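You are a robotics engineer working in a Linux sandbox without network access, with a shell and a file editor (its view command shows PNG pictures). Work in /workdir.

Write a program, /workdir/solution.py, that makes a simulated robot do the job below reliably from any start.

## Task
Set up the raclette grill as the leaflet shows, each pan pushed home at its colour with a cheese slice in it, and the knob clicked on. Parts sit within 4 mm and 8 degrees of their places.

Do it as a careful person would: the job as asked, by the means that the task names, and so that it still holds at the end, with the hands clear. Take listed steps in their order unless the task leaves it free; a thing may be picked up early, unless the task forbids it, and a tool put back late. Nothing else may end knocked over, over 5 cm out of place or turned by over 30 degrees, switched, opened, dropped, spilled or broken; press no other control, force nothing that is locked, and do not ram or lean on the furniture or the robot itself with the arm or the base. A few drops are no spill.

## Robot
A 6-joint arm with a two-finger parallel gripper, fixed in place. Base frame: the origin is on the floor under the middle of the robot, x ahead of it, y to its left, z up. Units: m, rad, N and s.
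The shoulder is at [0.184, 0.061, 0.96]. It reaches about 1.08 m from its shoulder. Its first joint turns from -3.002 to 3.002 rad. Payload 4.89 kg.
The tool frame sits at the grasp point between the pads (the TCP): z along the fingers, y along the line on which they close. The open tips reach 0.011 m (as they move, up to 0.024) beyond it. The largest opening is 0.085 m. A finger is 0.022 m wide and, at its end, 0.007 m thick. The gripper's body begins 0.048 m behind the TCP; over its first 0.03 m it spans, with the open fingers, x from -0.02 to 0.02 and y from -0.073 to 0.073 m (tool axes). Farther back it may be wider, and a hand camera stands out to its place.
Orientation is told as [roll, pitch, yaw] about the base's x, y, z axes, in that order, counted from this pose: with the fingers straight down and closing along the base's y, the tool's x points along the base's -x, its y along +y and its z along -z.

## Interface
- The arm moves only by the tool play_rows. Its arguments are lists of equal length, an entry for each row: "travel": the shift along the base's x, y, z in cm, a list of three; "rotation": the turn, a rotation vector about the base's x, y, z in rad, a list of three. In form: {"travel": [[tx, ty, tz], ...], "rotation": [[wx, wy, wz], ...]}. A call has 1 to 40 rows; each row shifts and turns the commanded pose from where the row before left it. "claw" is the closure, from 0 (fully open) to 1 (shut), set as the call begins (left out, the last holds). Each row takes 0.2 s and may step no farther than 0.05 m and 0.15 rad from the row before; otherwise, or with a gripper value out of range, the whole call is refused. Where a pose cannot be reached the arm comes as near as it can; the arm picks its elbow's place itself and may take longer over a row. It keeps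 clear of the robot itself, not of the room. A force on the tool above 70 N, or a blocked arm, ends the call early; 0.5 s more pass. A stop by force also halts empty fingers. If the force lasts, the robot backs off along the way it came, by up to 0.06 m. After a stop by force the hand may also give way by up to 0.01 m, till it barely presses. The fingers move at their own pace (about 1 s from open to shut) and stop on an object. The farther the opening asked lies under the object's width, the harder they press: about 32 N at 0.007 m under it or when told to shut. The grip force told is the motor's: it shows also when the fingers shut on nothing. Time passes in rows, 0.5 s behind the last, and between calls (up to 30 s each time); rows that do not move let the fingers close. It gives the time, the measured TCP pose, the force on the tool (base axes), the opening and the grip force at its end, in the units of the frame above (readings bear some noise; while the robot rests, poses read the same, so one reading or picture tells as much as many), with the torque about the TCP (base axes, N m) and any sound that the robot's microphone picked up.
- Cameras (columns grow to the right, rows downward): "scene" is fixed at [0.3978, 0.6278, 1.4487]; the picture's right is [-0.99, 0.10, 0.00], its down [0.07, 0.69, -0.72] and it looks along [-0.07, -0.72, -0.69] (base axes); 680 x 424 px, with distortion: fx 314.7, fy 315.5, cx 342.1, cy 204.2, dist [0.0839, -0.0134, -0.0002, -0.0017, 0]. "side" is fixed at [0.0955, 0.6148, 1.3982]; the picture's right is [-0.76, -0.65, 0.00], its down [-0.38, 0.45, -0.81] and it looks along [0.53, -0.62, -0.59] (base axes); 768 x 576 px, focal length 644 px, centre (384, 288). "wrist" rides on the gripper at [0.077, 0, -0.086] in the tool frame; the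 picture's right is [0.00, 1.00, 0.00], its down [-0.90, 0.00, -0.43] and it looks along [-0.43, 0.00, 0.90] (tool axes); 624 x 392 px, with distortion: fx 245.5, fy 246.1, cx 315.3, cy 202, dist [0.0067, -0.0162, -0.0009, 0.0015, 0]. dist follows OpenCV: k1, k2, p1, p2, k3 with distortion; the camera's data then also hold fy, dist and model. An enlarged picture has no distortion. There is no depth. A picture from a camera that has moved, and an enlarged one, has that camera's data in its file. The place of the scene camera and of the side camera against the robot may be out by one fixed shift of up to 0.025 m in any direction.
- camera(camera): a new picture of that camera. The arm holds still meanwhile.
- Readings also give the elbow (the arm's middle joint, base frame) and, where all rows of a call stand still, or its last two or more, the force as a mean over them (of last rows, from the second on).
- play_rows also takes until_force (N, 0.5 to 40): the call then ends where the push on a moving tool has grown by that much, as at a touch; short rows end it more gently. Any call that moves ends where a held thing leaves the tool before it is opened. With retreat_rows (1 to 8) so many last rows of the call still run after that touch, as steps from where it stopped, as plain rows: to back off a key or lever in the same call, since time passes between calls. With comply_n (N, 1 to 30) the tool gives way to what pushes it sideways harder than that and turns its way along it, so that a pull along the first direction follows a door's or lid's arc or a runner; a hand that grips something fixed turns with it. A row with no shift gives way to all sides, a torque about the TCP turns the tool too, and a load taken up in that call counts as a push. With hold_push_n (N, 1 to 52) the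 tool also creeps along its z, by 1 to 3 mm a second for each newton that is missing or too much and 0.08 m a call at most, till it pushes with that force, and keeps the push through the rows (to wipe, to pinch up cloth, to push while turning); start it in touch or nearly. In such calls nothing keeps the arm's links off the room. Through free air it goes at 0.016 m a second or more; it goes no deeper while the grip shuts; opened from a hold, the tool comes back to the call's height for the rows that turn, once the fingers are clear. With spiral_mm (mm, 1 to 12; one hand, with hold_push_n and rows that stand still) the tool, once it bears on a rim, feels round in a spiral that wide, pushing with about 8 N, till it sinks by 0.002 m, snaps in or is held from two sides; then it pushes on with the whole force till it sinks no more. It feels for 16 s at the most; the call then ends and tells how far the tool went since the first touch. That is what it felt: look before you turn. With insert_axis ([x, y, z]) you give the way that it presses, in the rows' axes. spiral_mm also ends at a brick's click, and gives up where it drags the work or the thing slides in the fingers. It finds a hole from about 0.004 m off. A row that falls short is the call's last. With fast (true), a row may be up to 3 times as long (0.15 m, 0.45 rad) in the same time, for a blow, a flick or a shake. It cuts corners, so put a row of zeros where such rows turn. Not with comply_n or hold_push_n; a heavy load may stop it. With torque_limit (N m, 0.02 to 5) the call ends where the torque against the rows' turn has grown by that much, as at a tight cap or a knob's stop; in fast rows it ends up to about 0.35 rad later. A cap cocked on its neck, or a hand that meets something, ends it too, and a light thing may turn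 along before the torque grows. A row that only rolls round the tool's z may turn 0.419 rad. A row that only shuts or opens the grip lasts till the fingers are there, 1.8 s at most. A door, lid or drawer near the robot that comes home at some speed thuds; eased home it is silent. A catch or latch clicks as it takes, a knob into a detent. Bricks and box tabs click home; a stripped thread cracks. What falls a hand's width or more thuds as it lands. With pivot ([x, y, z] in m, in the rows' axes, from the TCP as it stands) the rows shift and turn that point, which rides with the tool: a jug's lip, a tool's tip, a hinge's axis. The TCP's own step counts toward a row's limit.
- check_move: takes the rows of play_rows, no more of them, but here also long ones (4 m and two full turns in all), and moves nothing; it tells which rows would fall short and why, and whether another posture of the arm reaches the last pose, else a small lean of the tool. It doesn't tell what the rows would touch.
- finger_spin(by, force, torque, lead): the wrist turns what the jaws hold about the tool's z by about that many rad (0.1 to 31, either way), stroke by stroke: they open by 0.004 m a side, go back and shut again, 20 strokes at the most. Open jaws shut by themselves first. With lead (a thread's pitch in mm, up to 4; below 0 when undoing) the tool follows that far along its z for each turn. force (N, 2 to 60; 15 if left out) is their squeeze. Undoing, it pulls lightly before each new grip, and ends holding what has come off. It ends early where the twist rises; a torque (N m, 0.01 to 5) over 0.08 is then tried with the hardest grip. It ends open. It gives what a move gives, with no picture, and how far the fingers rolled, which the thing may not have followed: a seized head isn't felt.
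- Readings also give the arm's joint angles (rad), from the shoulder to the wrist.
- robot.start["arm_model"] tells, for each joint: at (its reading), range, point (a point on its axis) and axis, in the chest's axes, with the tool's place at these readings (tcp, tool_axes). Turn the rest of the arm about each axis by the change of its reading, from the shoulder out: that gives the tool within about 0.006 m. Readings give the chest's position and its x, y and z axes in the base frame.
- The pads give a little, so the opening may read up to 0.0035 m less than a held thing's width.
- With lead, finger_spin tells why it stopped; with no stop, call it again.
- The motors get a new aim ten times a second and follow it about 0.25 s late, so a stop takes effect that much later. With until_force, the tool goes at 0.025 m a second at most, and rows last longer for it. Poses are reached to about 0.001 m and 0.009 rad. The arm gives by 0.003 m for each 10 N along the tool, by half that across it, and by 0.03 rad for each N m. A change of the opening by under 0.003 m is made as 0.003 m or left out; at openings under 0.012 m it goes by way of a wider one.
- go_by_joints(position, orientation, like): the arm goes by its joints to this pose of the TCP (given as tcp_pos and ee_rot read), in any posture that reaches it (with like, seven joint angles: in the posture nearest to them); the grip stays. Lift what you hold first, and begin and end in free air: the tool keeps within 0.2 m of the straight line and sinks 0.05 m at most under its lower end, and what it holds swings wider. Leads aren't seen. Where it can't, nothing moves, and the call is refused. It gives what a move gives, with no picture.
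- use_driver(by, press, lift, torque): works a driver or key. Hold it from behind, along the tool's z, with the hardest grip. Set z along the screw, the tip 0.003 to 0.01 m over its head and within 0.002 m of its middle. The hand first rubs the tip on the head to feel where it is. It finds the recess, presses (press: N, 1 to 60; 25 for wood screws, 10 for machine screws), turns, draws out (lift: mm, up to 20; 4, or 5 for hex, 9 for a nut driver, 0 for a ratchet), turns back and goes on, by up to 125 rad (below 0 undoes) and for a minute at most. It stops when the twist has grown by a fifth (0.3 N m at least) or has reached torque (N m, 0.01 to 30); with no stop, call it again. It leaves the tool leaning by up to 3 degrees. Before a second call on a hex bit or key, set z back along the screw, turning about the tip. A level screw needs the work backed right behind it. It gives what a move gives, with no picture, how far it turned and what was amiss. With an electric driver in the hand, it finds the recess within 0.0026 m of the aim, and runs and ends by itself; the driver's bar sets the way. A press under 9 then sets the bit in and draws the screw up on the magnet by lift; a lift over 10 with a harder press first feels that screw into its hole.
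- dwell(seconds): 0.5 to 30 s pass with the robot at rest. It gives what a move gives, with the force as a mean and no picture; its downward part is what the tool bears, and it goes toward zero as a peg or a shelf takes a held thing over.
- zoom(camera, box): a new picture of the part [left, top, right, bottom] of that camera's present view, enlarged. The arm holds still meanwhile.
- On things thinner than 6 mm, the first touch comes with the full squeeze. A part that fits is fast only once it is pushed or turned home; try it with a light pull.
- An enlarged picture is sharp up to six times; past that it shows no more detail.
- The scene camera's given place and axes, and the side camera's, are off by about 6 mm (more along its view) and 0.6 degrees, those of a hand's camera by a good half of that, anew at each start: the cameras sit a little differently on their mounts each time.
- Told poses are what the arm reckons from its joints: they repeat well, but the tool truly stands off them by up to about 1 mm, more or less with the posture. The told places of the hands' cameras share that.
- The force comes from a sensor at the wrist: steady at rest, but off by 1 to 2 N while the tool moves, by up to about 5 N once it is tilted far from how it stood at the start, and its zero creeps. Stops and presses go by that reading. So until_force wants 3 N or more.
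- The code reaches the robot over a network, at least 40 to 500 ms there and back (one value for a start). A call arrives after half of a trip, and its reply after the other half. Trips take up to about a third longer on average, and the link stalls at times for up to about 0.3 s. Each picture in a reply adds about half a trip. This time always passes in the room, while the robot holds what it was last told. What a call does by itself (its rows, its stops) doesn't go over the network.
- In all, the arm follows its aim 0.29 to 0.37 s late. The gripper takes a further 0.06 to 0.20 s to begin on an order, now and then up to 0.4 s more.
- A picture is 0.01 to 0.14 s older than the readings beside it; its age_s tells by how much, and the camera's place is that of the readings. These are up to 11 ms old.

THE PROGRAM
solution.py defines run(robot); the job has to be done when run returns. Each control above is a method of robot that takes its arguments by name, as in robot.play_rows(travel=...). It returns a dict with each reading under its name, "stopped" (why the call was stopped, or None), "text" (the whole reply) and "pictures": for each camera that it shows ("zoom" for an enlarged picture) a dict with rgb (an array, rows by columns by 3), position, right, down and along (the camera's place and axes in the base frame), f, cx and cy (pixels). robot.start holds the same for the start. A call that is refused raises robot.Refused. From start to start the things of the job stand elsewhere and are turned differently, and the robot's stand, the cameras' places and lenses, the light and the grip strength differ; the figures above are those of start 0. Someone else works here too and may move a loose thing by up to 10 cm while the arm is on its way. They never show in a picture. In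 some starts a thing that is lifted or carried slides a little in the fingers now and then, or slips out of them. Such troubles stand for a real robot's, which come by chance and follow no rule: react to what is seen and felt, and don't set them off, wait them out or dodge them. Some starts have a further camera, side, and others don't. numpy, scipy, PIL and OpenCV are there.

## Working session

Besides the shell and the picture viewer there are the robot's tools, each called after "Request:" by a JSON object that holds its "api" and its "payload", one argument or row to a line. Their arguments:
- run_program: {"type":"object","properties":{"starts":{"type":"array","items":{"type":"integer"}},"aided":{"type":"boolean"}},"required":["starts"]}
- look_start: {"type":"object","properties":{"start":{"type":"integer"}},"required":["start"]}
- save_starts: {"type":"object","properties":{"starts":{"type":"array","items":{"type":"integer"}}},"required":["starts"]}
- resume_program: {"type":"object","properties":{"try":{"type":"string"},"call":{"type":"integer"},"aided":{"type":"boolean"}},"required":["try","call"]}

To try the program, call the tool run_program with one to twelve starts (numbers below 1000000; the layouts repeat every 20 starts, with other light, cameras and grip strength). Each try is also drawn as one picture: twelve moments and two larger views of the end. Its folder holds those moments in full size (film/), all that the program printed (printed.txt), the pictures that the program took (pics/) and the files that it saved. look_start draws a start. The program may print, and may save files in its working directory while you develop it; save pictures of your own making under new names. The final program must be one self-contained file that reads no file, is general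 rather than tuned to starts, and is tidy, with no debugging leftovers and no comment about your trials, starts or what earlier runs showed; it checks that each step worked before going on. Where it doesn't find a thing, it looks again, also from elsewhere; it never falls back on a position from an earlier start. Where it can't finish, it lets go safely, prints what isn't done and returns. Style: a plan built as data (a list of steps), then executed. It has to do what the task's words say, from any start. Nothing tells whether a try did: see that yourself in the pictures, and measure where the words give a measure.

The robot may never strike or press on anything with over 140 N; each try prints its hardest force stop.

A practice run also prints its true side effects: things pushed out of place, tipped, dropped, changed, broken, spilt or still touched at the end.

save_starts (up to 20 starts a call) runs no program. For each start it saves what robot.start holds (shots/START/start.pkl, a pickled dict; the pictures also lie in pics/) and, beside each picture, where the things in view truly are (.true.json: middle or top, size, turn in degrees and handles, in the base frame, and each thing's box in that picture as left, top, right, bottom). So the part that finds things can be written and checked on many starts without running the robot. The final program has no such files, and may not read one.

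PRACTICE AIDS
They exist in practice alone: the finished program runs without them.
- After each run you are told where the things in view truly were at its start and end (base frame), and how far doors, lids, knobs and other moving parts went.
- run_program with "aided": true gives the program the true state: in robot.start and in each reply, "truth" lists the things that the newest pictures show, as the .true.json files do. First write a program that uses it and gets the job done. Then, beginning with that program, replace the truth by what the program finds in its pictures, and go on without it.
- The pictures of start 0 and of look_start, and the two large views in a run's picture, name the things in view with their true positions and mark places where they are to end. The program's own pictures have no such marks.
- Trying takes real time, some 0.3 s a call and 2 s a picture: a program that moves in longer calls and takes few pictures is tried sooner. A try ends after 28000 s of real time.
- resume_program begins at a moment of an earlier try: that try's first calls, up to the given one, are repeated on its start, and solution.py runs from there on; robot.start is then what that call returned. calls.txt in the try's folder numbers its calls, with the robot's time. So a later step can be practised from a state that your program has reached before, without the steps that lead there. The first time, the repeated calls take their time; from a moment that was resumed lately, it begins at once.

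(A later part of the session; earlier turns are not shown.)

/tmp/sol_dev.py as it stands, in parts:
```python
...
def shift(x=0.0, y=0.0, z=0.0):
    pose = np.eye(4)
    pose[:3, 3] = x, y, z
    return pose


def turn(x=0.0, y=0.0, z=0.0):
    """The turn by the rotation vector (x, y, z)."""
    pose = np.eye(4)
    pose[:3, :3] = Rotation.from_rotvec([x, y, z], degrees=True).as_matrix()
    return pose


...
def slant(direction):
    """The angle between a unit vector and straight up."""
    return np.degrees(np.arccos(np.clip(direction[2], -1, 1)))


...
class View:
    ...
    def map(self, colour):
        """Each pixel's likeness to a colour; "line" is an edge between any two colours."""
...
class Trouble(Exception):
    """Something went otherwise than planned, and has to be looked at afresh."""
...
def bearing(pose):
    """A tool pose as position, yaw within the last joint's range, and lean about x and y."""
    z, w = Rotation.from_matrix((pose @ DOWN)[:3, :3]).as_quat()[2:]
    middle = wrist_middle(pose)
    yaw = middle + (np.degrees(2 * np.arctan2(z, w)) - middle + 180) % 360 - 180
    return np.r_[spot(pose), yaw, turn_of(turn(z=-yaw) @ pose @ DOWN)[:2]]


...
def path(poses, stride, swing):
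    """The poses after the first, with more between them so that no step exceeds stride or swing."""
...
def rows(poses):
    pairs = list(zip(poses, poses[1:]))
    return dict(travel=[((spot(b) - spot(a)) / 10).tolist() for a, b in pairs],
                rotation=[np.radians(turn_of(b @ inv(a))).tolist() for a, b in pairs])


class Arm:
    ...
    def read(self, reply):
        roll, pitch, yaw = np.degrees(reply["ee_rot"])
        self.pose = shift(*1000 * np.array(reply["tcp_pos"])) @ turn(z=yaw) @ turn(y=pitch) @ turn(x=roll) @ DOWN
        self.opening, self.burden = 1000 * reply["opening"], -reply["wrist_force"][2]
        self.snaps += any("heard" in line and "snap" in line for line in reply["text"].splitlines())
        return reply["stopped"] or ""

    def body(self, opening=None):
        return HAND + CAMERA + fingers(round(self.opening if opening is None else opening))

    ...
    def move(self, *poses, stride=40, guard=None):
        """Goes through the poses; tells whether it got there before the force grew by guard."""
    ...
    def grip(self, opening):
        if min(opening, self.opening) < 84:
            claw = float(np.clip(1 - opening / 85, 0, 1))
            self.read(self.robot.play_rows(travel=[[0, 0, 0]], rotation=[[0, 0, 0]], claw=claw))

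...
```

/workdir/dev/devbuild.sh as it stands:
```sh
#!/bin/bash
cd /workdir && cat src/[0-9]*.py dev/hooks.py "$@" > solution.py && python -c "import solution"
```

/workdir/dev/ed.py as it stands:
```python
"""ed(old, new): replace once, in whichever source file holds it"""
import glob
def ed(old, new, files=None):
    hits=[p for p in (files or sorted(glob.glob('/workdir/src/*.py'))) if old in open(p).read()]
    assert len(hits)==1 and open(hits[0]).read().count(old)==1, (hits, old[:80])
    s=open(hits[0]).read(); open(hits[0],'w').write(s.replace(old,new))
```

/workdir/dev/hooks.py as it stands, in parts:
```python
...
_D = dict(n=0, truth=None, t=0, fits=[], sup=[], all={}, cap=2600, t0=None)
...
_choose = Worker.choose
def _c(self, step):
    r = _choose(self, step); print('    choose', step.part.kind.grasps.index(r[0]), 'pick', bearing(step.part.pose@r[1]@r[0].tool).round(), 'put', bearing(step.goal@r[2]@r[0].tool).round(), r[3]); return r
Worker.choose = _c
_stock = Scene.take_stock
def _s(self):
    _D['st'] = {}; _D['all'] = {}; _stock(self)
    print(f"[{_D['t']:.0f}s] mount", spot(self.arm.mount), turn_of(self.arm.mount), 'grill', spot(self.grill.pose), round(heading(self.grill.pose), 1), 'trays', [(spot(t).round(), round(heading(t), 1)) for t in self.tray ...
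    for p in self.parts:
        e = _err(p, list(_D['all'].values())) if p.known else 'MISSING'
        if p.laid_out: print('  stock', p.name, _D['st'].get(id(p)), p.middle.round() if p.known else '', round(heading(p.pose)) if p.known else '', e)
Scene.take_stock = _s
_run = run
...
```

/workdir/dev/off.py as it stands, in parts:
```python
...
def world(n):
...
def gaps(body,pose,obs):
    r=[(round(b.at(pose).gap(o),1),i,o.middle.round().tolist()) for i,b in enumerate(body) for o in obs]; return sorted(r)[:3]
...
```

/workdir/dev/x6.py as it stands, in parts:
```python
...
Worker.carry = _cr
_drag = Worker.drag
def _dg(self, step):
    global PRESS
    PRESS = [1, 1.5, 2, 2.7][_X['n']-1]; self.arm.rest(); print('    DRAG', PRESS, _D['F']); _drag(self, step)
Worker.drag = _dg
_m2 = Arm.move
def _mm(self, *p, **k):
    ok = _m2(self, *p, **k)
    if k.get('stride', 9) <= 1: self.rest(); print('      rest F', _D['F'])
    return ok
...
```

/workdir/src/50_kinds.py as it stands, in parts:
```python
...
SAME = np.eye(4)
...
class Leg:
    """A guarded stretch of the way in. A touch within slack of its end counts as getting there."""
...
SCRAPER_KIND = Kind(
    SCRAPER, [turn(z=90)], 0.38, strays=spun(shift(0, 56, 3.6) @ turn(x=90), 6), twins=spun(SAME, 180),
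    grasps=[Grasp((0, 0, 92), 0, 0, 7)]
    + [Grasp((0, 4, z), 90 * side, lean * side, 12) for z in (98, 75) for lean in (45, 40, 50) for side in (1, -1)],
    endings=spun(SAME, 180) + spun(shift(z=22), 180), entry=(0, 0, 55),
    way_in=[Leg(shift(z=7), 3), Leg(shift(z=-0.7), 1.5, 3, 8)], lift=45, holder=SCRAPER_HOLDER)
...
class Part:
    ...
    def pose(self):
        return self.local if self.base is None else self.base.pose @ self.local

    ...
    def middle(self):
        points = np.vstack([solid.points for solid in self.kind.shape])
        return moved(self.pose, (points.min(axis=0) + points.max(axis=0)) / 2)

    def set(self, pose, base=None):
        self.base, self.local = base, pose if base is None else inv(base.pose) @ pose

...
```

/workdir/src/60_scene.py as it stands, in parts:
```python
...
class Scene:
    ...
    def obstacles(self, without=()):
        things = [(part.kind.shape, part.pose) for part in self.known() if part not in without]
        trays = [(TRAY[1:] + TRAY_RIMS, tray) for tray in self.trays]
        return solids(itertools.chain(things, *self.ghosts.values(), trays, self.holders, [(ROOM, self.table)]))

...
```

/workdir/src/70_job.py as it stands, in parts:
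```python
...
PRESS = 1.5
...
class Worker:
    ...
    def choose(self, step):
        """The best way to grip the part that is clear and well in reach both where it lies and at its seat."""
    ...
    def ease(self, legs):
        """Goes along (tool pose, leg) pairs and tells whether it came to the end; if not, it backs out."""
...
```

```bash
cd /workdir/dev; export OMP_NUM_THREADS=1; python - <<'E'
from ed import ed
ed('''        part.doubtful = step.base.doubtful = True
        if self.ease([(shift(z=3) @ touch, Leg(SAME, 4, 3)), (shift(z=-PRESS) @ touch, Leg(SAME, 0.5, 3, 2))]):
            arm.move(shift(*way) @ arm.pose, stride=1, guard=4)
            arm.move(shift(z=25) @ arm.pose, stride=5)
            part.set(step.goal, step.base)
''','''        arm.rest()
        unladen, part.doubtful = arm.burden, True
        arm.move(shift(z=1.5) @ touch, stride=2, guard=3)
        for _ in range(12):
            arm.move(shift(z=-0.4) @ arm.pose)
            arm.rest()
            if unladen - arm.burden > 2:
                break
        arm.move(shift(*way) @ arm.pose, stride=1, guard=5)
        arm.move(shift(z=25) @ arm.pose, stride=5)
        part.set(step.goal, step.base)
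''')
ed("PRESS = 1.5\n","")
E
cat > x5.py <<'E'

# experiment: forced drops
_D['cap'] = 4000
_X = dict(rng=None, seen={})
DROPS = ('pan', 'plate', 'scraper')
_travel = Scene.travel
def _tr(self, *targets):
    load = [p for p in self.parts if p.base is self.arm]
    if _X['rng'] is None:
        _X['rng'] = r = np.random.default_rng(int(self.arm.lens['rgb'].sum())); _X['at'] = dict(slice=[r.integers(4)], pan=[r.integers(4)], plate=[r.integers(2)], knob=[0], scraper=r.permutation(4)[:2])
    if load and _sys._getframe(1).f_code.co_name == 'carry':
        k = load[0].name.split()[-1]; L = _X['seen'].setdefault(k, [])
        if load[0] not in L:
            L.append(load[0])
            if k in DROPS and len(L)-1 in _X['at'][k]:
                way = next(filter(None, map(self.route, targets))); st = path([self.arm.pose]+way, 25, 6); n = _X['rng'].integers(1, len(st))
                self.arm.read(self.arm.robot.play_rows(**rows(([self.arm.pose]+st[:n])[:41]))); op = self.arm.opening
                self.arm.grip(op+8); self.arm.grip(op if k == 'slice' else 0)
                print('    DROP', load[0].name, n, '/', len(st), load[0].middle.round())
                if not self.arm.still_holds(): raise Trouble('it slipped out of the fingers')
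    return _travel(self, *targets)
Scene.travel = _tr
E
python - <<'E'
s=open('hooks.py').read()
s=s.replace('''def _c(self, step):
    r = _choose(self, step);''','''def _c(self, step):
    global clear
    cl, rc, log = clear, Arm.reaches, []
    def c2(*a): r = cl(*a); log.append(('pick' if len(a[1]) > 1 else 'put', r)); return r
    def r2(s, p): r = rc(s, p); log.append(('reach', r)); return r
    clear, Arm.reaches = c2, r2
    try: r = _choose(self, step)
    except Trouble:
        print('    no way', {k: log.count(k) for k in set(log)}, step.part.middle.round(), step.part.pose[:3, 1].round(2), step.part.pose[:3, 2].round(2)); raise
    finally: clear, Arm.reaches = cl, rc
    pass;''')
s=s.replace("_stock = Scene.take_stock","""_drag = Worker.drag
def _dg(self, step):
    rest = Arm.rest; F = []
    def r(s): rest(s); F.append(round(-s.burden, 1))
    Arm.rest = r
    try: _drag(self, step)
    finally: Arm.rest = rest; print('    drag', F)
Worker.drag = _dg
_stock = Scene.take_stock""")
open('hooks.py','w').write(s)
E
cd ..; dev/devbuild.sh dev/x5.py
```

```text
(no output)
```

Request:
{"api": "run_program", "payload": {
  "starts": [0,4,7,8,11,15],
  "aided": true
}}

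```text
start 0: the program ran to its end; ended at 1989 s after 1159 calls; force stops 0; side effects: raclette scraper0 on the floor; picture: runs/024_start0/film.png
truly, at the start (base frame, m): raclette grill middle [0.597, -0.009, 0.784], turned -89.0 degrees; red raclette pan middle [0.479, 0.275, 0.755], turned 0.0 degrees; yellow raclette pan middle [0.558, 0.275, 0.755], turned 0.0 degrees; green raclette pan middle [0.637, 0.275, 0.755], turned 0.0 degrees; blue raclette pan middle [0.716, 0.275, 0.755], turned 0.0 degrees; raclette slice middle [0.493, 0.397, 0.771], turned -90.0 degrees; raclette slice middle [0.703, 0.397, 0.771], turned -90.0 degrees; raclette slice middle [0.563, 0.397, 0.771], turned -90.0 degrees; raclette slice middle [0.633, 0.397, 0.771], turned -90.0 degrees; ribbed plate middle [0.648, -0.3, 0.76], turned -90.0 degrees; pancake plate middle [0.511, -0.3, 0.76], turned -90.0 degrees; cheese scraper middle [0.662, -0.423, 0.802], turned -90.0 degrees; cheese scraper middle [0.606, -0.423, 0.802], turned -90.0 degrees; cheese scraper middle [0.55, -0.423, 0.802], turned -90.0 degrees; cheese scraper middle [0.494, -0.423, 0.802], turned -90.0 degrees; heat knob middle [0.723, -0.42, 0.756], turned -90.0 degrees
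truly, at the end (base frame, m): raclette grill middle [0.597, -0.009, 0.784], turned -89.0 degrees; red raclette pan middle [0.56, 0.094, 0.769], turned -89.0 degrees; yellow raclette pan middle [0.561, 0.024, 0.769], turned -89.0 degrees; green raclette pan middle [0.563, -0.045, 0.769], turned -89.0 degrees; blue raclette pan middle [0.563, -0.113, 0.769], turned -89.0 degrees; raclette slice middle [0.602, -0.112, 0.768], turned -179.0 degrees; raclette slice middle [0.593, 0.095, 0.768], turned -180.0 degrees; raclette slice middle [0.597, -0.044, 0.768], turned -180.0 degrees; raclette slice middle [0.596, 0.025, 0.768], turned -179.0 degrees; ribbed plate middle [0.596, 0.062, 0.828], turned -89.0 degrees; pancake plate middle [0.599, -0.078, 0.828], turned -89.0 degrees; cheese scraper middle [0.41, -0.297, 0.003], turned -23.0 degrees; cheese scraper middle [0.58, 0.145, 0.836], turned 1.0 degrees; cheese scraper middle [0.606, 0.146, 0.836], turned -177.0 degrees; cheese scraper middle [0.633, 0.148, 0.836], turned 1.0 degrees; heat knob middle [0.585, -0.164, 0.829], turned -88.0 degrees

start 4: the program ran to its end; ended at 1468 s after 942 calls; force stops 0; side effects: none; picture: runs/024_start4/film.png
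truly, at the start (base frame, m): raclette grill middle [0.617, 0.047, 0.784], turned -85.0 degrees; red raclette pan middle [0.529, 0.325, 0.755], turned 0.0 degrees; yellow raclette pan middle [0.608, 0.325, 0.755], turned 0.0 degrees; green raclette pan middle [0.687, 0.325, 0.755], turned 0.0 degrees; blue raclette pan middle [0.766, 0.325, 0.755], turned 0.0 degrees; raclette slice middle [0.543, 0.447, 0.771], turned -90.0 degrees; raclette slice middle [0.753, 0.447, 0.771], turned -90.0 degrees; raclette slice middle [0.613, 0.447, 0.771], turned -90.0 degrees; raclette slice middle [0.683, 0.447, 0.771], turned -90.0 degrees; ribbed plate middle [0.716, -0.288, 0.76], turned 11.0 degrees; pancake plate middle [0.558, -0.261, 0.76], turned -89.0 degrees; cheese scraper middle [0.712, -0.38, 0.802], turned -89.0 degrees; cheese scraper middle [0.656, -0.381, 0.802], turned -89.0 degrees; cheese scraper middle [0.6, -0.383, 0.802], turned -89.0 degrees; cheese scraper middle [0.544, -0.384, 0.802], turned -89.0 degrees; heat knob middle [0.773, -0.375, 0.756], turned -89.0 degrees
truly, at the end (base frame, m): raclette grill middle [0.616, 0.047, 0.784], turned -85.0 degrees; red raclette pan middle [0.571, 0.148, 0.769], turned -85.0 degrees; yellow raclette pan middle [0.578, 0.08, 0.769], turned -85.0 degrees; green raclette pan middle [0.583, 0.011, 0.769], turned -85.0 degrees; blue raclette pan middle [0.59, -0.058, 0.769], turned -85.0 degrees; raclette slice middle [0.626, -0.056, 0.768], turned -86.0 degrees; raclette slice middle [0.606, 0.152, 0.768], turned -175.0 degrees; raclette slice middle [0.617, 0.014, 0.768], turned -176.0 degrees; raclette slice middle [0.613, 0.083, 0.768], turned -175.0 degrees; ribbed plate middle [0.611, 0.118, 0.828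], turned -85.0 degrees; pancake plate middle [0.623, -0.022, 0.828], turned -85.0 degrees; cheese scraper middle [0.562, 0.198, 0.836], turned 5.0 degrees; cheese scraper middle [0.589, 0.201, 0.836], turned 5.0 degrees; cheese scraper middle [0.616, 0.203, 0.836], turned 5.0 degrees; cheese scraper middle [0.689, 0.276, 0.754], turned 10.0 degrees; heat knob middle [0.615, -0.108, 0.829], turned -86.0 degrees

start 7: the program ran to its end; ended at 2562 s after 1322 calls; force stops 0; side effects: none; picture: runs/024_start7/film.png
truly, at the start (base frame, m): raclette grill middle [0.553, 0.19, 0.784], turned -90.0 degrees; red raclette pan middle [0.428, 0.461, 0.755], turned 0.0 degrees; yellow raclette pan middle [0.507, 0.461, 0.755], turned 0.0 degrees; green raclette pan middle [0.586, 0.462, 0.755], turned 0.0 degrees; blue raclette pan middle [0.665, 0.462, 0.755], turned 0.0 degrees; raclette slice middle [0.441, 0.583, 0.771], turned -90.0 degrees; raclette slice middle [0.651, 0.584, 0.771], turned -90.0 degrees; raclette slice middle [0.511, 0.584, 0.771], turned -90.0 degrees; raclette slice middle [0.581, 0.584, 0.771], turned -90.0 degrees; ribbed plate middle [0.593, -0.112, 0.76], turned -88.0 degrees; pancake plate middle [0.456, -0.117, 0.76], turned -88.0 degrees; cheese scraper middle [0.612, -0.234, 0.802], turned -88.0 degrees; cheese scraper middle [0.556, -0.236, 0.802], turned -88.0 degrees; cheese scraper middle [0.5, -0.239, 0.802], turned -88.0 degrees; cheese scraper middle [0.444, -0.241, 0.802], turned -88.0 degrees; heat knob middle [0.677, -0.243, 0.756], turned -2.0 degrees
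truly, at the end (base frame, m): raclette grill middle [0.553, 0.19, 0.784], turned -90.0 degrees; red raclette pan middle [0.518, 0.294, 0.769], turned -90.0 degrees; yellow raclette pan middle [0.518, 0.225, 0.769], turned -90.0 degrees; green raclette pan middle [0.518, 0.155, 0.769], turned -90.0 degrees; blue raclette pan middle [0.518, 0.086, 0.769], turned -90.0 degrees; raclette slice middle [0.552, 0.085, 0.768], turned -90.0 degrees; raclette slice middle [0.553, 0.294, 0.768], turned 179.0 degrees; raclette slice middle [0.554, 0.154, 0.768], turned -179.0 degrees; raclette slice middle [0.554, 0.225, 0.768], turned -180.0 degrees; ribbed plate middle [0.554, 0.261, 0.828], turned -90.0 degrees; pancake plate middle [0.497, -0.045, 0.794], turned -92.0 degrees; cheese scraper middle [0.513, 0.344, 0.836], turned 0.0 degrees; cheese scraper middle [0.539, 0.345, 0.836], turned 0.0 degrees; cheese scraper middle [0.508, -0.155, 0.752], turned 5.0 degrees; cheese scraper middle [0.526, -0.175, 0.749], turned -176.0 degrees; heat knob middle [0.676, -0.244, 0.756], turned -2.0 degrees

start 8: the program ran to its end; ended at 2049 s after 1280 calls; force stops 0; side effects: none; picture: runs/024_start8/film.png
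truly, at the start (base frame, m): raclette grill middle [0.551, 0.196, 0.784], turned -84.0 degrees; red raclette pan middle [0.48, 0.475, 0.755], turned 0.0 degrees; yellow raclette pan middle [0.559, 0.475, 0.755], turned 0.0 degrees; green raclette pan middle [0.638, 0.474, 0.755], turned 0.0 degrees; blue raclette pan middle [0.717, 0.474, 0.755], turned 0.0 degrees; raclette slice middle [0.493, 0.597, 0.771], turned -90.0 degrees; raclette slice middle [0.703, 0.597, 0.771], turned -90.0 degrees; raclette slice middle [0.563, 0.597, 0.771], turned -90.0 degrees; raclette slice middle [0.633, 0.597, 0.771], turned -90.0 degrees; ribbed plate middle [0.648, -0.1, 0.76], turned -90.0 degrees; pancake plate middle [0.511, -0.1, 0.76], turned -90.0 degrees; cheese scraper middle [0.662, -0.223, 0.802], turned -90.0 degrees; cheese scraper middle [0.606, -0.223, 0.802], turned -90.0 degrees; cheese scraper middle [0.55, -0.223, 0.802], turned -90.0 degrees; cheese scraper middle [0.494, -0.223, 0.802], turned -90.0 degrees; heat knob middle [0.723, -0.22, 0.756], turned -90.0 degrees
truly, at the end (base frame, m): raclette grill middle [0.551, 0.196, 0.784], turned -84.0 degrees; red raclette pan middle [0.411, 0.36, 0.754], turned 128.0 degrees; yellow raclette pan middle [0.512, 0.227, 0.769], turned -84.0 degrees; green raclette pan middle [0.519, 0.158, 0.769], turned -84.0 degrees; blue raclette pan middle [0.527, 0.089, 0.769], turned -84.0 degrees; raclette slice middle [0.561, 0.092, 0.768], turned 95.0 degrees; raclette slice middle [0.428, 0.395, 0.758], turned -149.0 degrees; raclette slice middle [0.554, 0.161, 0.768], turned -175.0 degrees; raclette slice middle [0.548, 0.231, 0.768], turned -173.0 degrees; ribbed plate middle [0.544, 0.267, 0.828], turned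 -84.0 degrees; pancake plate middle [0.559, 0.126, 0.828], turned -84.0 degrees; cheese scraper middle [0.495, 0.345, 0.836], turned 6.0 degrees; cheese scraper middle [0.52, 0.348, 0.836], turned 6.0 degrees; cheese scraper middle [0.758, 0.147, 0.743], turned -170.0 degrees; cheese scraper middle [0.561, 0.005, 0.743], turned -86.0 degrees; heat knob middle [0.552, 0.04, 0.829], turned -85.0 degrees

start 11: the program ran to its end; ended at 2052 s after 1184 calls; force stops 0; side effects: none; picture: runs/024_start11/film.png
truly, at the start (base frame, m): raclette grill middle [0.653, 0.09, 0.784], turned -90.0 degrees; red raclette pan middle [0.52, 0.381, 0.755], turned -3.0 degrees; yellow raclette pan middle [0.599, 0.377, 0.755], turned -3.0 degrees; green raclette pan middle [0.678, 0.372, 0.755], turned -3.0 degrees; blue raclette pan middle [0.756, 0.368, 0.755], turned -3.0 degrees; raclette slice middle [0.54, 0.502, 0.771], turned -93.0 degrees; raclette slice middle [0.75, 0.491, 0.771], turned -93.0 degrees; raclette slice middle [0.61, 0.498, 0.771], turned -93.0 degrees; raclette slice middle [0.68, 0.495, 0.771], turned -93.0 degrees; ribbed plate middle [0.698, -0.2, 0.76], turned -90.0 degrees; pancake plate middle [0.561, -0.2, 0.76], turned -90.0 degrees; cheese scraper middle [0.712, -0.323, 0.802], turned -90.0 degrees; cheese scraper middle [0.656, -0.323, 0.802], turned -90.0 degrees; cheese scraper middle [0.6, -0.323, 0.802], turned -90.0 degrees; cheese scraper middle [0.544, -0.323, 0.802], turned -90.0 degrees; heat knob middle [0.773, -0.32, 0.756], turned -90.0 degrees
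truly, at the end (base frame, m): raclette grill middle [0.653, 0.09, 0.784], turned -90.0 degrees; red raclette pan middle [0.617, 0.195, 0.769], turned -90.0 degrees; yellow raclette pan middle [0.618, 0.125, 0.769], turned -90.0 degrees; green raclette pan middle [0.616, 0.056, 0.769], turned -90.0 degrees; blue raclette pan middle [0.618, -0.013, 0.769], turned -90.0 degrees; raclette slice middle [0.653, -0.014, 0.768], turned -90.0 degrees; raclette slice middle [0.652, 0.194, 0.768], turned 179.0 degrees; raclette slice middle [0.652, 0.056, 0.768], turned 180.0 degrees; raclette slice middle [0.653, 0.125, 0.768], turned 180.0 degrees; ribbed plate middle [0.654, 0.161, 0.828], turned -90.0 degrees; pancake plate middle [0.654, 0.021, 0.828], turned -90.0 degrees; cheese scraper middle [0.608, 0.144, 0.825], turned -11.0 degrees; cheese scraper middle [0.64, 0.245, 0.836], turned 179.0 degrees; cheese scraper middle [0.668, 0.245, 0.836], turned 0.0 degrees; cheese scraper middle [0.693, 0.245, 0.836], turned 0.0 degrees; heat knob middle [0.638, -0.065, 0.829], turned -89.0 degrees

start 15: the program ran to its end; ended at 2387 s after 1178 calls; force stops 0; side effects: none; picture: runs/024_start15/film.png
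truly, at the start (base frame, m): raclette grill middle [0.577, 0.153, 0.784], turned -90.0 degrees; red raclette pan middle [0.48, 0.425, 0.755], turned 0.0 degrees; yellow raclette pan middle [0.559, 0.425, 0.755], turned 0.0 degrees; green raclette pan middle [0.638, 0.424, 0.755], turned 0.0 degrees; blue raclette pan middle [0.717, 0.424, 0.755], turned 0.0 degrees; raclette slice middle [0.493, 0.547, 0.771], turned -90.0 degrees; raclette slice middle [0.703, 0.547, 0.771], turned -90.0 degrees; raclette slice middle [0.563, 0.547, 0.771], turned -90.0 degrees; raclette slice middle [0.633, 0.547, 0.771], turned -90.0 degrees; ribbed plate middle [0.648, -0.15, 0.76], turned -90.0 degrees; pancake plate middle [0.511, -0.15, 0.76], turned -90.0 degrees; cheese scraper middle [0.662, -0.273, 0.802], turned -90.0 degrees; cheese scraper middle [0.606, -0.273, 0.802], turned -90.0 degrees; cheese scraper middle [0.55, -0.273, 0.802], turned -90.0 degrees; cheese scraper middle [0.494, -0.273, 0.802], turned -90.0 degrees; heat knob middle [0.723, -0.27, 0.756], turned -90.0 degrees
truly, at the end (base frame, m): raclette grill middle [0.577, 0.153, 0.784], turned -90.0 degrees; red raclette pan middle [0.54, 0.256, 0.769], turned -90.0 degrees; yellow raclette pan middle [0.54, 0.188, 0.769], turned -90.0 degrees; green raclette pan middle [0.541, 0.118, 0.769], turned -90.0 degrees; blue raclette pan middle [0.47, 0.049, 0.757], turned 90.0 degrees; raclette slice middle [0.433, 0.052, 0.752], turned 88.0 degrees; raclette slice middle [0.575, 0.256, 0.768], turned -179.0 degrees; raclette slice middle [0.577, 0.118, 0.768], turned -178.0 degrees; raclette slice middle [0.577, 0.188, 0.768], turned -179.0 degrees; ribbed plate middle [0.577, 0.224, 0.828], turned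 -90.0 degrees; pancake plate middle [0.578, 0.084, 0.828], turned -90.0 degrees; cheese scraper middle [0.536, 0.307, 0.836], turned 0.0 degrees; cheese scraper middle [0.562, 0.308, 0.836], turned 0.0 degrees; cheese scraper middle [0.702, 0.012, 0.743], turned 55.0 degrees; cheese scraper middle [0.575, 0.208, 0.825], turned 56.0 degrees; heat knob middle [0.563, -0.002, 0.829], turned -91.0 degrees
```

```bash
cd /workdir/runs; cat > ../dev/d.sh <<'E'
#!/bin/bash
for d in /workdir/runs/$1*; do echo "== $(basename $d)"; grep -v '^$' $d/printed.txt | grep -E "DROP|^To |^Not|Error|left the tool|no way \{|  drag" | sed 's/^To //; s/^ *//; s/stopped stopped in row//; s/; the commanded.*//' | grep -v "it slipped\|there is no way to grip" | cut -c1-${2:-150} | awk '{k=substr($0,1,38)} k!=p {print} {p=k}'; done
E
chmod +x ../dev/d.sh; ../dev/d.sh 024
```

```text
== 024_start0
DROP blue pan 23 / 27 [ 460. -115.  875.]
lay a slice in the blue pan: the blue pan is not to be seen.
drag [0.1, 0.2, -0.1, -0.2, -0.2, -0.1, 0.2, 0.0, 0.0, 1.1, 1.2, 2.3]
DROP pancake plate 8 / 15 [ 546. -212.  880.]
DROP scraper 15 / 33 [ 574. -201.  986.]
DROP scraper 22 / 34 [589. -44. 986.]
no way {('pick', False): 96} [ 600. -132.  812.] [-0.1  0.   1. ] [ 1.  -0.   0.1]
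Not done: stand scraper 4 in its slot.
== 024_start11
DROP blue pan 1 / 32 [757. 368. 800.]
drag [0.9, 0.6, 0.5, 0.4, 0.2, 0.3, 0.6, 0.8, 0.5, 1.6, 1.8, 2.6, 2.9]
DROP ribbed plate 19 / 20 [652. 159. 879.]
set the ribbed plate on: the grill is not to be seen.
DROP scraper 7 / 29 [ 653. -249.  937.]
DROP scraper 26 / 30 [620. 198. 936.]
stand scraper 4 in its slot: the fingers missed the scraper.
no way {} [653. 235. 819.] [-0.   0.6  0.8] [-1. -0. -0.]
Not done: stand scraper 4 in its slot.
== 024_start15
DROP blue pan 6 / 32 [650. 419. 815.]
drag []
lay a slice in the blue pan: there is no clear way.
drag []
lay a slice in the blue pan: there is no clear way.
drag []
lay a slice in the blue pan: there is no clear way.
drag []
lay a slice in the blue pan: there is no clear way.
drag []
lay a slice in the blue pan: there is no clear way.
drag []
lay a slice in the blue pan: there is no clear way.
lay a slice in the green pan: the cheese slice is not where it was.
! 901s  1: the held thing left the tool
! 1210s  1: the held thing left the tool
DROP ribbed plate 1 / 21 [ 646. -151.  812.]
DROP scraper 26 / 30 [606. 261. 937.]
no way {('pick', False): 96} [575. 207. 826.] [-0. -0.  1.] [ 0.8 -0.6  0. ]
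DROP scraper 22 / 30 [578. 162. 936.]
no way {('pick', False): 96} [700.  11. 743.] [ 0. -0.  1.] [-0.8  0.6  0. ]
Not done: lay a slice in the blue pan.
Not done: stand scraper 1 in its slot.
Not done: stand scraper 2 in its slot.
== 024_start4
! 242s  1: the held thing left the tool
! 361s  1: the held thing left the tool
DROP yellow pan 18 / 23 [488.  90. 875.]
drag [-0.1, -0.5, -0.3, -0.5, -0.3, -0.4, -0.4, -0.2, 0.9, 1.3, 2.3]
DROP ribbed plate 3 / 21 [ 717. -286.  857.]
DROP scraper 27 / 30 [640. 182. 937.]
no way {('pick', False): 96} [689. 277. 755.] [-0.   0.1  1. ] [ 0.2 -1.   0.1]
DROP scraper 4 / 34 [ 654. -381.  940.]
Not done: stand scraper 1 in its slot.
== 024_start7
DROP yellow pan 10 / 27 [472. 447. 815.]
drag [0.9, 0.8, 2.0, 2.0, 2.9, 2.8, 3.4]
DROP pancake plate 10 / 16 [509.  12. 880.]
set the pancake plate on: the pancake plate is not to be seen.
no way {('pick', True): 18, ('put', False): 18, ('pick', False): 12} [ 676. -244.  756.] [-0.  1.  0.] [ 0. -0.  1.]
DROP scraper 15 / 47 [ 545. -242.  956.]
no way {('pick', False): 96} [ 526. -175.  750.] [ 0. -0.  1.] [-0.1  1.   0. ]
DROP scraper 8 / 36 [ 502. -216.  996.]
no way {('pick', False): 96} [ 510. -156.  750.] [ 0. -0.  1.] [-0.1  1.   0. ]
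Not done: set the pancake plate on.
Not done: click the knob on.
Not done: stand scraper 1 in its slot.
Not done: stand scraper 2 in its slot.
== 024_start8
! 491s  1: the held thing left the tool
DROP red pan 14 / 22 [432. 345. 874.]
lay a slice in the red pan: the cheese slice is not to be seen.
no way {('pick', False): 16} [411. 360. 752.] [0.8 0.6 0.2] [ 0.  -0.4  0.9]
DROP pancake plate 2 / 15 [ 510. -100.  835.]
DROP scraper 12 / 30 [520. -31. 937.]
no way {('pick', False): 48} [560.   5. 744.] [-0. -0.  1.] [1.  0.1 0. ]
DROP scraper 24 / 29 [547. 277. 937.]
no way {('pick', False): 96} [758. 146. 743.] [0.2 0.  1. ] [-0.2  1.   0. ]
Not done: lay a slice in the red pan.
Not done: push the red pan home.
Not done: stand scraper 1 in its slot.
Not done: stand scraper 2 in its slot.
```

```bash
cd /workdir/dev; export OMP_NUM_THREADS=1; cat > /tmp/c.py <<'E'
from off import *
sc,plan=world(15); w=Worker(sc)
for s in plan[:-4]: s.part.set(s.goal,s.base)
step=plan[-4]; step.part.set(shift(700,-50,740)@turn(z=50)@SCRAPER_KIND.strays[0]); k=step.part.kind
for g in k.grasps[1:3]:
    for tw in k.twins:
        t=step.part.pose@tw@g.tool; print(bearing(t).round(),round(slant(-t[:3,2])),gaps(sc.arm.body(g.width+16),t,sc.obstacles()))
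print(step.part.middle, step.part.pose)
try: print(w.choose(step)[0])
except Trouble as t: print(t)
E
PYTHONPATH=$PYTHONPATH:/workdir/dev python /tmp/c.py; grep -h -B4 -A3 "left the tool" ../runs/020_start13/printed.txt ../runs/024_start4/printed.txt | cut -c1-170; grep -h -B3 -A3 "left the tool" ../runs/012_start6/printed.txt | cut -c1-200 | head
```

```text
[745. -88. 765. 140.   0. -45.] 45 [(np.float64(-29.9), 4, [910.0, 137.0, 900.0]), (np.float64(-12.4), 3, [598.0, -66.0, 747.0]), (np.float64(-10.1), 3, [760.0, -185.0, 747.0])]
[745. -88. 722. -40.  -0. 135.] 135 [(np.float64(-37.2), 3, [768.0, 137.0, 720.0]), (np.float64(-37.2), 5, [768.0, 137.0, 720.0]), (np.float64(-31.5), 2, [768.0, 137.0, 720.0])]
[745. -88. 765. -40.   0.  45.] 45 [(np.float64(-29.9), 6, [910.0, 137.0, 900.0]), (np.float64(-12.4), 5, [598.0, -66.0, 747.0]), (np.float64(-10.1), 5, [760.0, -185.0, 747.0])]
[ 745.  -88.  722.  140.    0. -135.] 135 [(np.float64(-37.2), 3, [768.0, 137.0, 720.0]), (np.float64(-37.2), 5, [768.0, 137.0, 720.0]), (np.float64(-27.5), 4, [768.0, 137.0, 720.0])]
[700.  -50.  743.6] [[  0.64  -0.     0.77 657.1 ]
 [  0.77   0.    -0.64 -14.  ]
 [  0.     1.     0.   743.6 ]
 [  0.     0.     0.     1.  ]]
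there is no way to grip the scraper
[436s] lay a slice in the yellow pan try 3
    fit study slice v[42, 43] sup 0.91 d [-0.2 -0.7  0. ] [-0.   0.   0.1] err [-0.1 -0.7 -0. ] yaw 0.0 tilt 90.0/90
    choose 0 pick [622. 393. 800.   0.  -0. -30.] put [578. 306. 788.  -0.  -0.  35.] 16
    fit fetch slice v[44] sup 0.91 d [0.5 0.2 0. ] [-0.   0.  -0.1] err [ 0.4 -0.4 -0. ] yaw -0.0 tilt 90.0/90
      ! 464s stopped stopped in row 1: the held thing left the tool; the commanded pose is now the measured one [622.4 393.5 800.3]
    weight 1.1 op 48.1 g 0.5
    fit holds slice v[45] sup 0.92 d [ 0.2 -0.  -0.4] [ 0.  -0.1 -0. ] err [-0.  -0.2  0.5] yaw -0.2 tilt 24.9/25
    fit put yellow v[46] sup 0.90 d [-0.6  0.3 -0. ] [0.  0.  0.2] err [-0.9 -0.5 -0. ] yaw -0.0 tilt 0.0/0
--
[845s] set the pancake plate on try 1
    choose 0 pick [ 556. -301.  782.  -90.    0.   -0.] put [647. -80. 849. -90.   0.   0.] 16
    fit fetch pancake v[76] sup 0.77 d [-0.2 -0.2 -0. ] [-0.  0.  0.] err [-0.2 -1.1  0.1] yaw 0.0 tilt 0.0/0
    weight 2.6 op 12.0 g 38.3
      ! 873s stopped stopped in row 4: the held thing left the tool; the commanded pose is now the measured one [ 556.7 -300.5  882.2]
To set the pancake plate on: it slipped out of the fingers.
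    UNDONE [221.6 -90.4  33.2] [-0.1 -0.   0.2]
[879s] set the pancake plate on try 2
--
    DONE [-1. -0.  0.] [ 0.1 -0.3 -0. ]
[224s] lay a slice in the green pan try 1
    choose 0 pick [602. 448. 800.   0.  -0. -30.] put [707. 360. 788.  -0.   0.  35.] 16
    fit take slice v[27] sup 0.93 d [0.3 0.5 0. ] [ 0.  0. -0.] err [ 0.4  1.1 -0. ] yaw -0.0 tilt 90.0/90
      ! 242s stopped stopped in row 1: the held thing left the tool; the commanded pose is now the measured one [603.1 447.9 800.2]
    weight 0.4 op 46.0 g 1.6
    fit holds slice v[28] sup 0.94 d [-0.5  0.8  0.3] [-0.  -0.1  0. ] err [-0.5  0.8  0.1] yaw -0.1 tilt 24.9/25
    fit carry green v[29] sup 0.90 d [-0.4  0.2 -0. ] [0.  0.  0.1] err [-0.7  0.4 -0.1] yaw -0.1 tilt 0.0/0
--
    DONE [-1.2 -0.6  0.1] [-0.1 -0.4  0. ]
[345s] lay a slice in the yellow pan try 1
    choose 0 pick [672. 448. 800.   0.   0. -30.] put [628. 360. 788.  -0.   0.  35.] 16
    fit take slice v[38] sup 0.92 d [0.5 0.2 0. ] [ 0.  0. -0.] err [ 0.5  0.8 -0.1] yaw -0.0 tilt 90.0/90
      ! 361s stopped stopped in row 1: the held thing left the tool; the commanded pose is now the measured one [672.8 448.  800.3]
    weight 0.8 op 46.0 g 2.1
    fit holds slice v[39] sup 0.94 d [ 0.2  0.8 -0.1] [-0.   0.1  0. ] err [-0.6  0.4 -0.2] yaw -0.2 tilt 24.8/25
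    fit carry yellow v[40] sup 0.90 d [-0.3  0.2 -0. ] [0.  0.  0.1] err [-0.7  0.4 -0. ] yaw -0.1 tilt 0.0/0
hover 50.1 [0.714, 0.4479, 0.9001] [-0.002, -0.525, -0.003] F [1.0, -0.4, 0.2] [0.04, 0.1, 0.05] op 0.0659 0.1  
  SEE s2h raclette slice [0.733, 0.447, 0.771] -90.0 90 tool [ 48.3  -0.6 121.2]
down 52.1 [0.7225, 0.4469, 0.8002] [-0.002, -0.525, -0.005] F [0.7, 0.0, 0.3] [-0.02, 0.09, 0.05] op 0.0659 0.0  
grip 0.0475 54.2 [0.7224, 0.4467, 0.8004] [-0.002, -0.525, 0.003] F [1.1, -0.5, 0.3] [0.03, 0.14, 0.06] op 0.0481 1.2 stopped in row 1: the held thing left the tool; the commanded pose is now the meas
  SEE s2g raclette slice [0.734, 0.447, 0.771] -90.0 90 tool [ 4.7  0.3 31.3]
lift 56.1 [0.7224, 0.4465, 0.87] [-0.002, -0.525, 0.003] F [1.4, 0.3, -0.1] [-0.05, 0.16, -0.01] op 0.0477 1.6  
  SEE s2l raclette slice [0.734, 0.447, 0.841] -90.0 90 tool [ 4.5  0.5 30.9]
--
  SEE c2g cheese scraper [0.705, -0.373, 0.802] -90.0 1 tool [-0.5  0.7 60.2]
lift 289.1 [0.7044, -0.3729, 0.9923] [-0.009, -0.001, -1.569] F [-0.5, 0.8, -0.6] [-0.1, -0.06, -0.02] op 0.0067 34.6  
```

```bash
cd /workdir/runs; grep -v '^$' 024_start15/printed.txt | sed -n '/DROP blue pan/,/slice in the blue pan try 4/p' | cut -c1-190 | head -40; echo; grep -v '^$' 024_start0/printed.txt | sed -n '/  drag/,/slice in the green pan try 1/p' | cut -c1-170; grep -h -B8 -A6 "grill is not to be seen" 024_start11/printed.txt | cut -c1-170
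```

```text
    DROP blue pan 6 / 32 [650. 419. 815.]
To push the blue pan home: it slipped out of the fingers.
    UNDONE [-369.6  110.    46.3] [ 0.1 -0.1 65.8]
[246s] lay a slice in the blue pan try 2
    fit study grill v[24, 25] sup 0.81 d [ 0.1 -0.1 -0. ] [ 0. -0.  0.] err [-0.8 -0.3 -0.1] yaw 0.3 tilt 0.0/0
    FAIL study blue v[26, 27] sup 0.03(max 0.17) d [0. 0. 0.] [-0.  0.  0.] err [ 0.5  6.2 47.3] yaw 2.0 tilt 0.1/2
    FAIL study blue v[28, 29] sup 0.03(max 0.18) d [0. 0. 0.] [-0.  0.  0.] err [ 0.5  6.2 47.3] yaw 2.0 tilt 0.1/2
    candidates blue pan v[30, 31] [(0.19, [612.0, 339.0, 740.0], 0), (0.16, [644.0, 393.0, 746.0], 0), (0.15, [646.0, 392.0, 746.0], 0)] truth [([0.649, 0.413, 0.768], -26.0, 2)]
    candidates blue pan v[32, 33] [(0.16, [645.0, 390.0, 746.0], 0), (0.15, [639.0, 393.0, 746.0], 0), (0.14, [643.0, 390.0, 746.0], 0)] truth [([0.649, 0.413, 0.768], -26.0, 2)]
    candidates blue pan v[34, 35] [(0.31, [627.0, 348.0, 746.0], 0), (0.3, [626.0, 347.0, 746.0], 0), (0.29, [626.0, 350.0, 746.0], 0)] truth [([0.649, 0.413, 0.768], -26.0, 2)]
    candidates blue pan v[36, 37] [(0.36, [622.0, 354.0, 746.0], 0), (0.36, [622.0, 354.0, 746.0], 0), (0.36, [623.0, 354.0, 746.0], 0)] truth [([0.649, 0.413, 0.768], -26.0, 2)]
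    fit study blue v[38, 39] sup 0.09->0.60#8 d [-5.  -7.2 13.4] [-1.1 -0.   1.9] err [-31.5 -66.1   0.4] yaw 0.6 tilt 1.1/2
    fit study slice v[38, 39] sup 0.23->0.56#9 d [0.  4.5 0. ] [-0.  0.  0.] err [ -62.8 -124.9    2. ] yaw 0.6 tilt 1.1/2
    drag []
To lay a slice in the blue pan: there is no clear way.
    UNDONE [ 2.3 -4.6  0.1] [0. 0. 0.]
[383s] lay a slice in the blue pan try 3
    fit study blue v[40, 41] sup 0.61->0.61#6 d [ 0.2 -0.1  0.1] [ 0. -0. -0.] err [-31.4 -66.2   0.5] yaw 0.6 tilt 1.1/2
    drag []
To lay a slice in the blue pan: there is no clear way.
    UNDONE [ 2.3 -4.6  0.1] [0. 0. 0.]
[409s] lay a slice in the blue pan try 4

    drag [0.1, 0.2, -0.1, -0.2, -0.2, -0.1, 0.2, 0.0, 0.0, 1.1, 1.2, 2.3]
    fit study blue v[76, 77] sup 0.48->0.76#1 d [-5.6 -0.4 -0. ] [-0. -0.  0.] err [ 0.6 -0.5 -0.1] yaw 0.2 tilt 1.8/0
    fit study slice v[76, 77] sup 0.56->0.78#20 d [2.8 0.4 0.4] [-1.7  0.8  0.2] err [-0.3 -0.7  0.4] yaw 0.4 tilt 0.8/0
    DONE [-0.2  2.7  0.4] [-0.9 -1.7  0.2]
[634s] push the blue pan home try 2
    fit study grill v[78, 79] sup 0.82 d [ 0.1  0.2 -0. ] [0. 0. 0.] err [-1.1 -0.2 -0.5] yaw 0.2 tilt 0.0/0
    choose 0 pick [ 402. -121.  769.    2.    2.   14.] put [ 514. -115.  788.    1.    0.   14.] 16
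    fit take blue v[80] sup 0.79 d [-0.6  0.2 -0. ] [-0.   0.   0.1] err [ 0.  -0.3 -0.1] yaw 0.3 tilt 1.8/0
    weight 1.4 op 16.0 g 31.9
    fit carry grill v[81] sup 0.80 d [0. 0. 0.] [0. 0. 0.] err [-1.1 -0.2 -0.5] yaw 0.2 tilt 0.0/0
    move 1/4N free short [-0.2  0.8 -0.4] F [0.6, -0.3, -0.4] op 16.0 g 31.9
    fit study grill v[82, 83] sup 0.83 d [ 0.4  0.1 -0. ] [ 0.  0. -0.] err [-0.7 -0.2 -0.5] yaw 0.2 tilt 0.0/0
    fit study blue v[82, 83] sup 0.64->0.66#6 d [ 0.3 -0.1  0.6] [-0.7  0.2 -0. ] err [ 0.5 -0.5  0.1] yaw 0.2 tilt 0.7/0
    fit study slice v[82, 83] sup 0.65->0.67#6 d [-0.1  0.4  0.1] [ 0.6 -0.3 -0.8] err [-0.5 -0.1  0.3] yaw -0.4 tilt 2.0/0
    DONE [0.2 0.3 0.6] [-0.2 -0.7 -0. ]
[707s] lay a slice in the green pan try 1
    candidates grill v[96, 97] [(0.18, [711.0, -207.0, 746.0], 0), (0.13, [690.0, -161.0, 746.0], 0), (0.09, [661.0, -189.0, 746.0], 0)] truth [([0.653, 0.09, 0.784], -90
    candidates grill v[98, 99] [] truth [([0.653, 0.09, 0.784], -90.0, 0)]
    candidates grill v[100, 101] [(0.35, [655.0, -221.0, 746.0], 0), (0.34, [640.0, -225.0, 746.0], 0), (0.33, [652.0, -222.0, 746.0], 0)] truth [([0.653, 0.09, 0.784], -
    candidates grill v[102, 103] [] truth [([0.653, 0.09, 0.784], -90.0, 0)]
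    candidates grill v[104, 105] [] truth [([0.653, 0.09, 0.784], -90.0, 0)]
    candidates grill v[106, 107] [] truth [([0.653, 0.09, 0.784], -90.0, 0)]
    candidates grill v[108, 109] [(0.2, [578.0, -486.0, 740.0], 0)] truth [([0.653, 0.09, 0.784], -90.0, 0)]
    candidates grill v[110, 111] [] truth [([0.653, 0.09, 0.784], -90.0, 0)]
To set the ribbed plate on: the grill is not to be seen.
[1111s] lay a slice in the blue pan try 3
    candidates grill v[112, 113] [(0.59, [653.0, 90.0, 740.0], 0), (0.59, [653.0, 90.0, 740.0], 0), (0.59, [653.0, 90.0, 740.0], 0)] truth [([0.653, 0.09, 0.784], -90.0, 
    fit study grill v[114, 115] sup 0.56 d [-0.3  0.3  0. ] [ 0. -0. -0.] err [-0.3  0.5 -0.2] yaw -0.1 tilt 0.0/0
    DONE [-0.5 -0.8 -0.3] [-0.1 -0.   0.5]
[1137s] set the ribbed plate on try 3
    FAIL study ribbed v[116, 117] sup 0.24(max 0.32) d [0. 0. 0.] [ 0. -0. -0.] err [-6.7 -0.4 48.2] yaw -1.0 tilt 0.5/3
```

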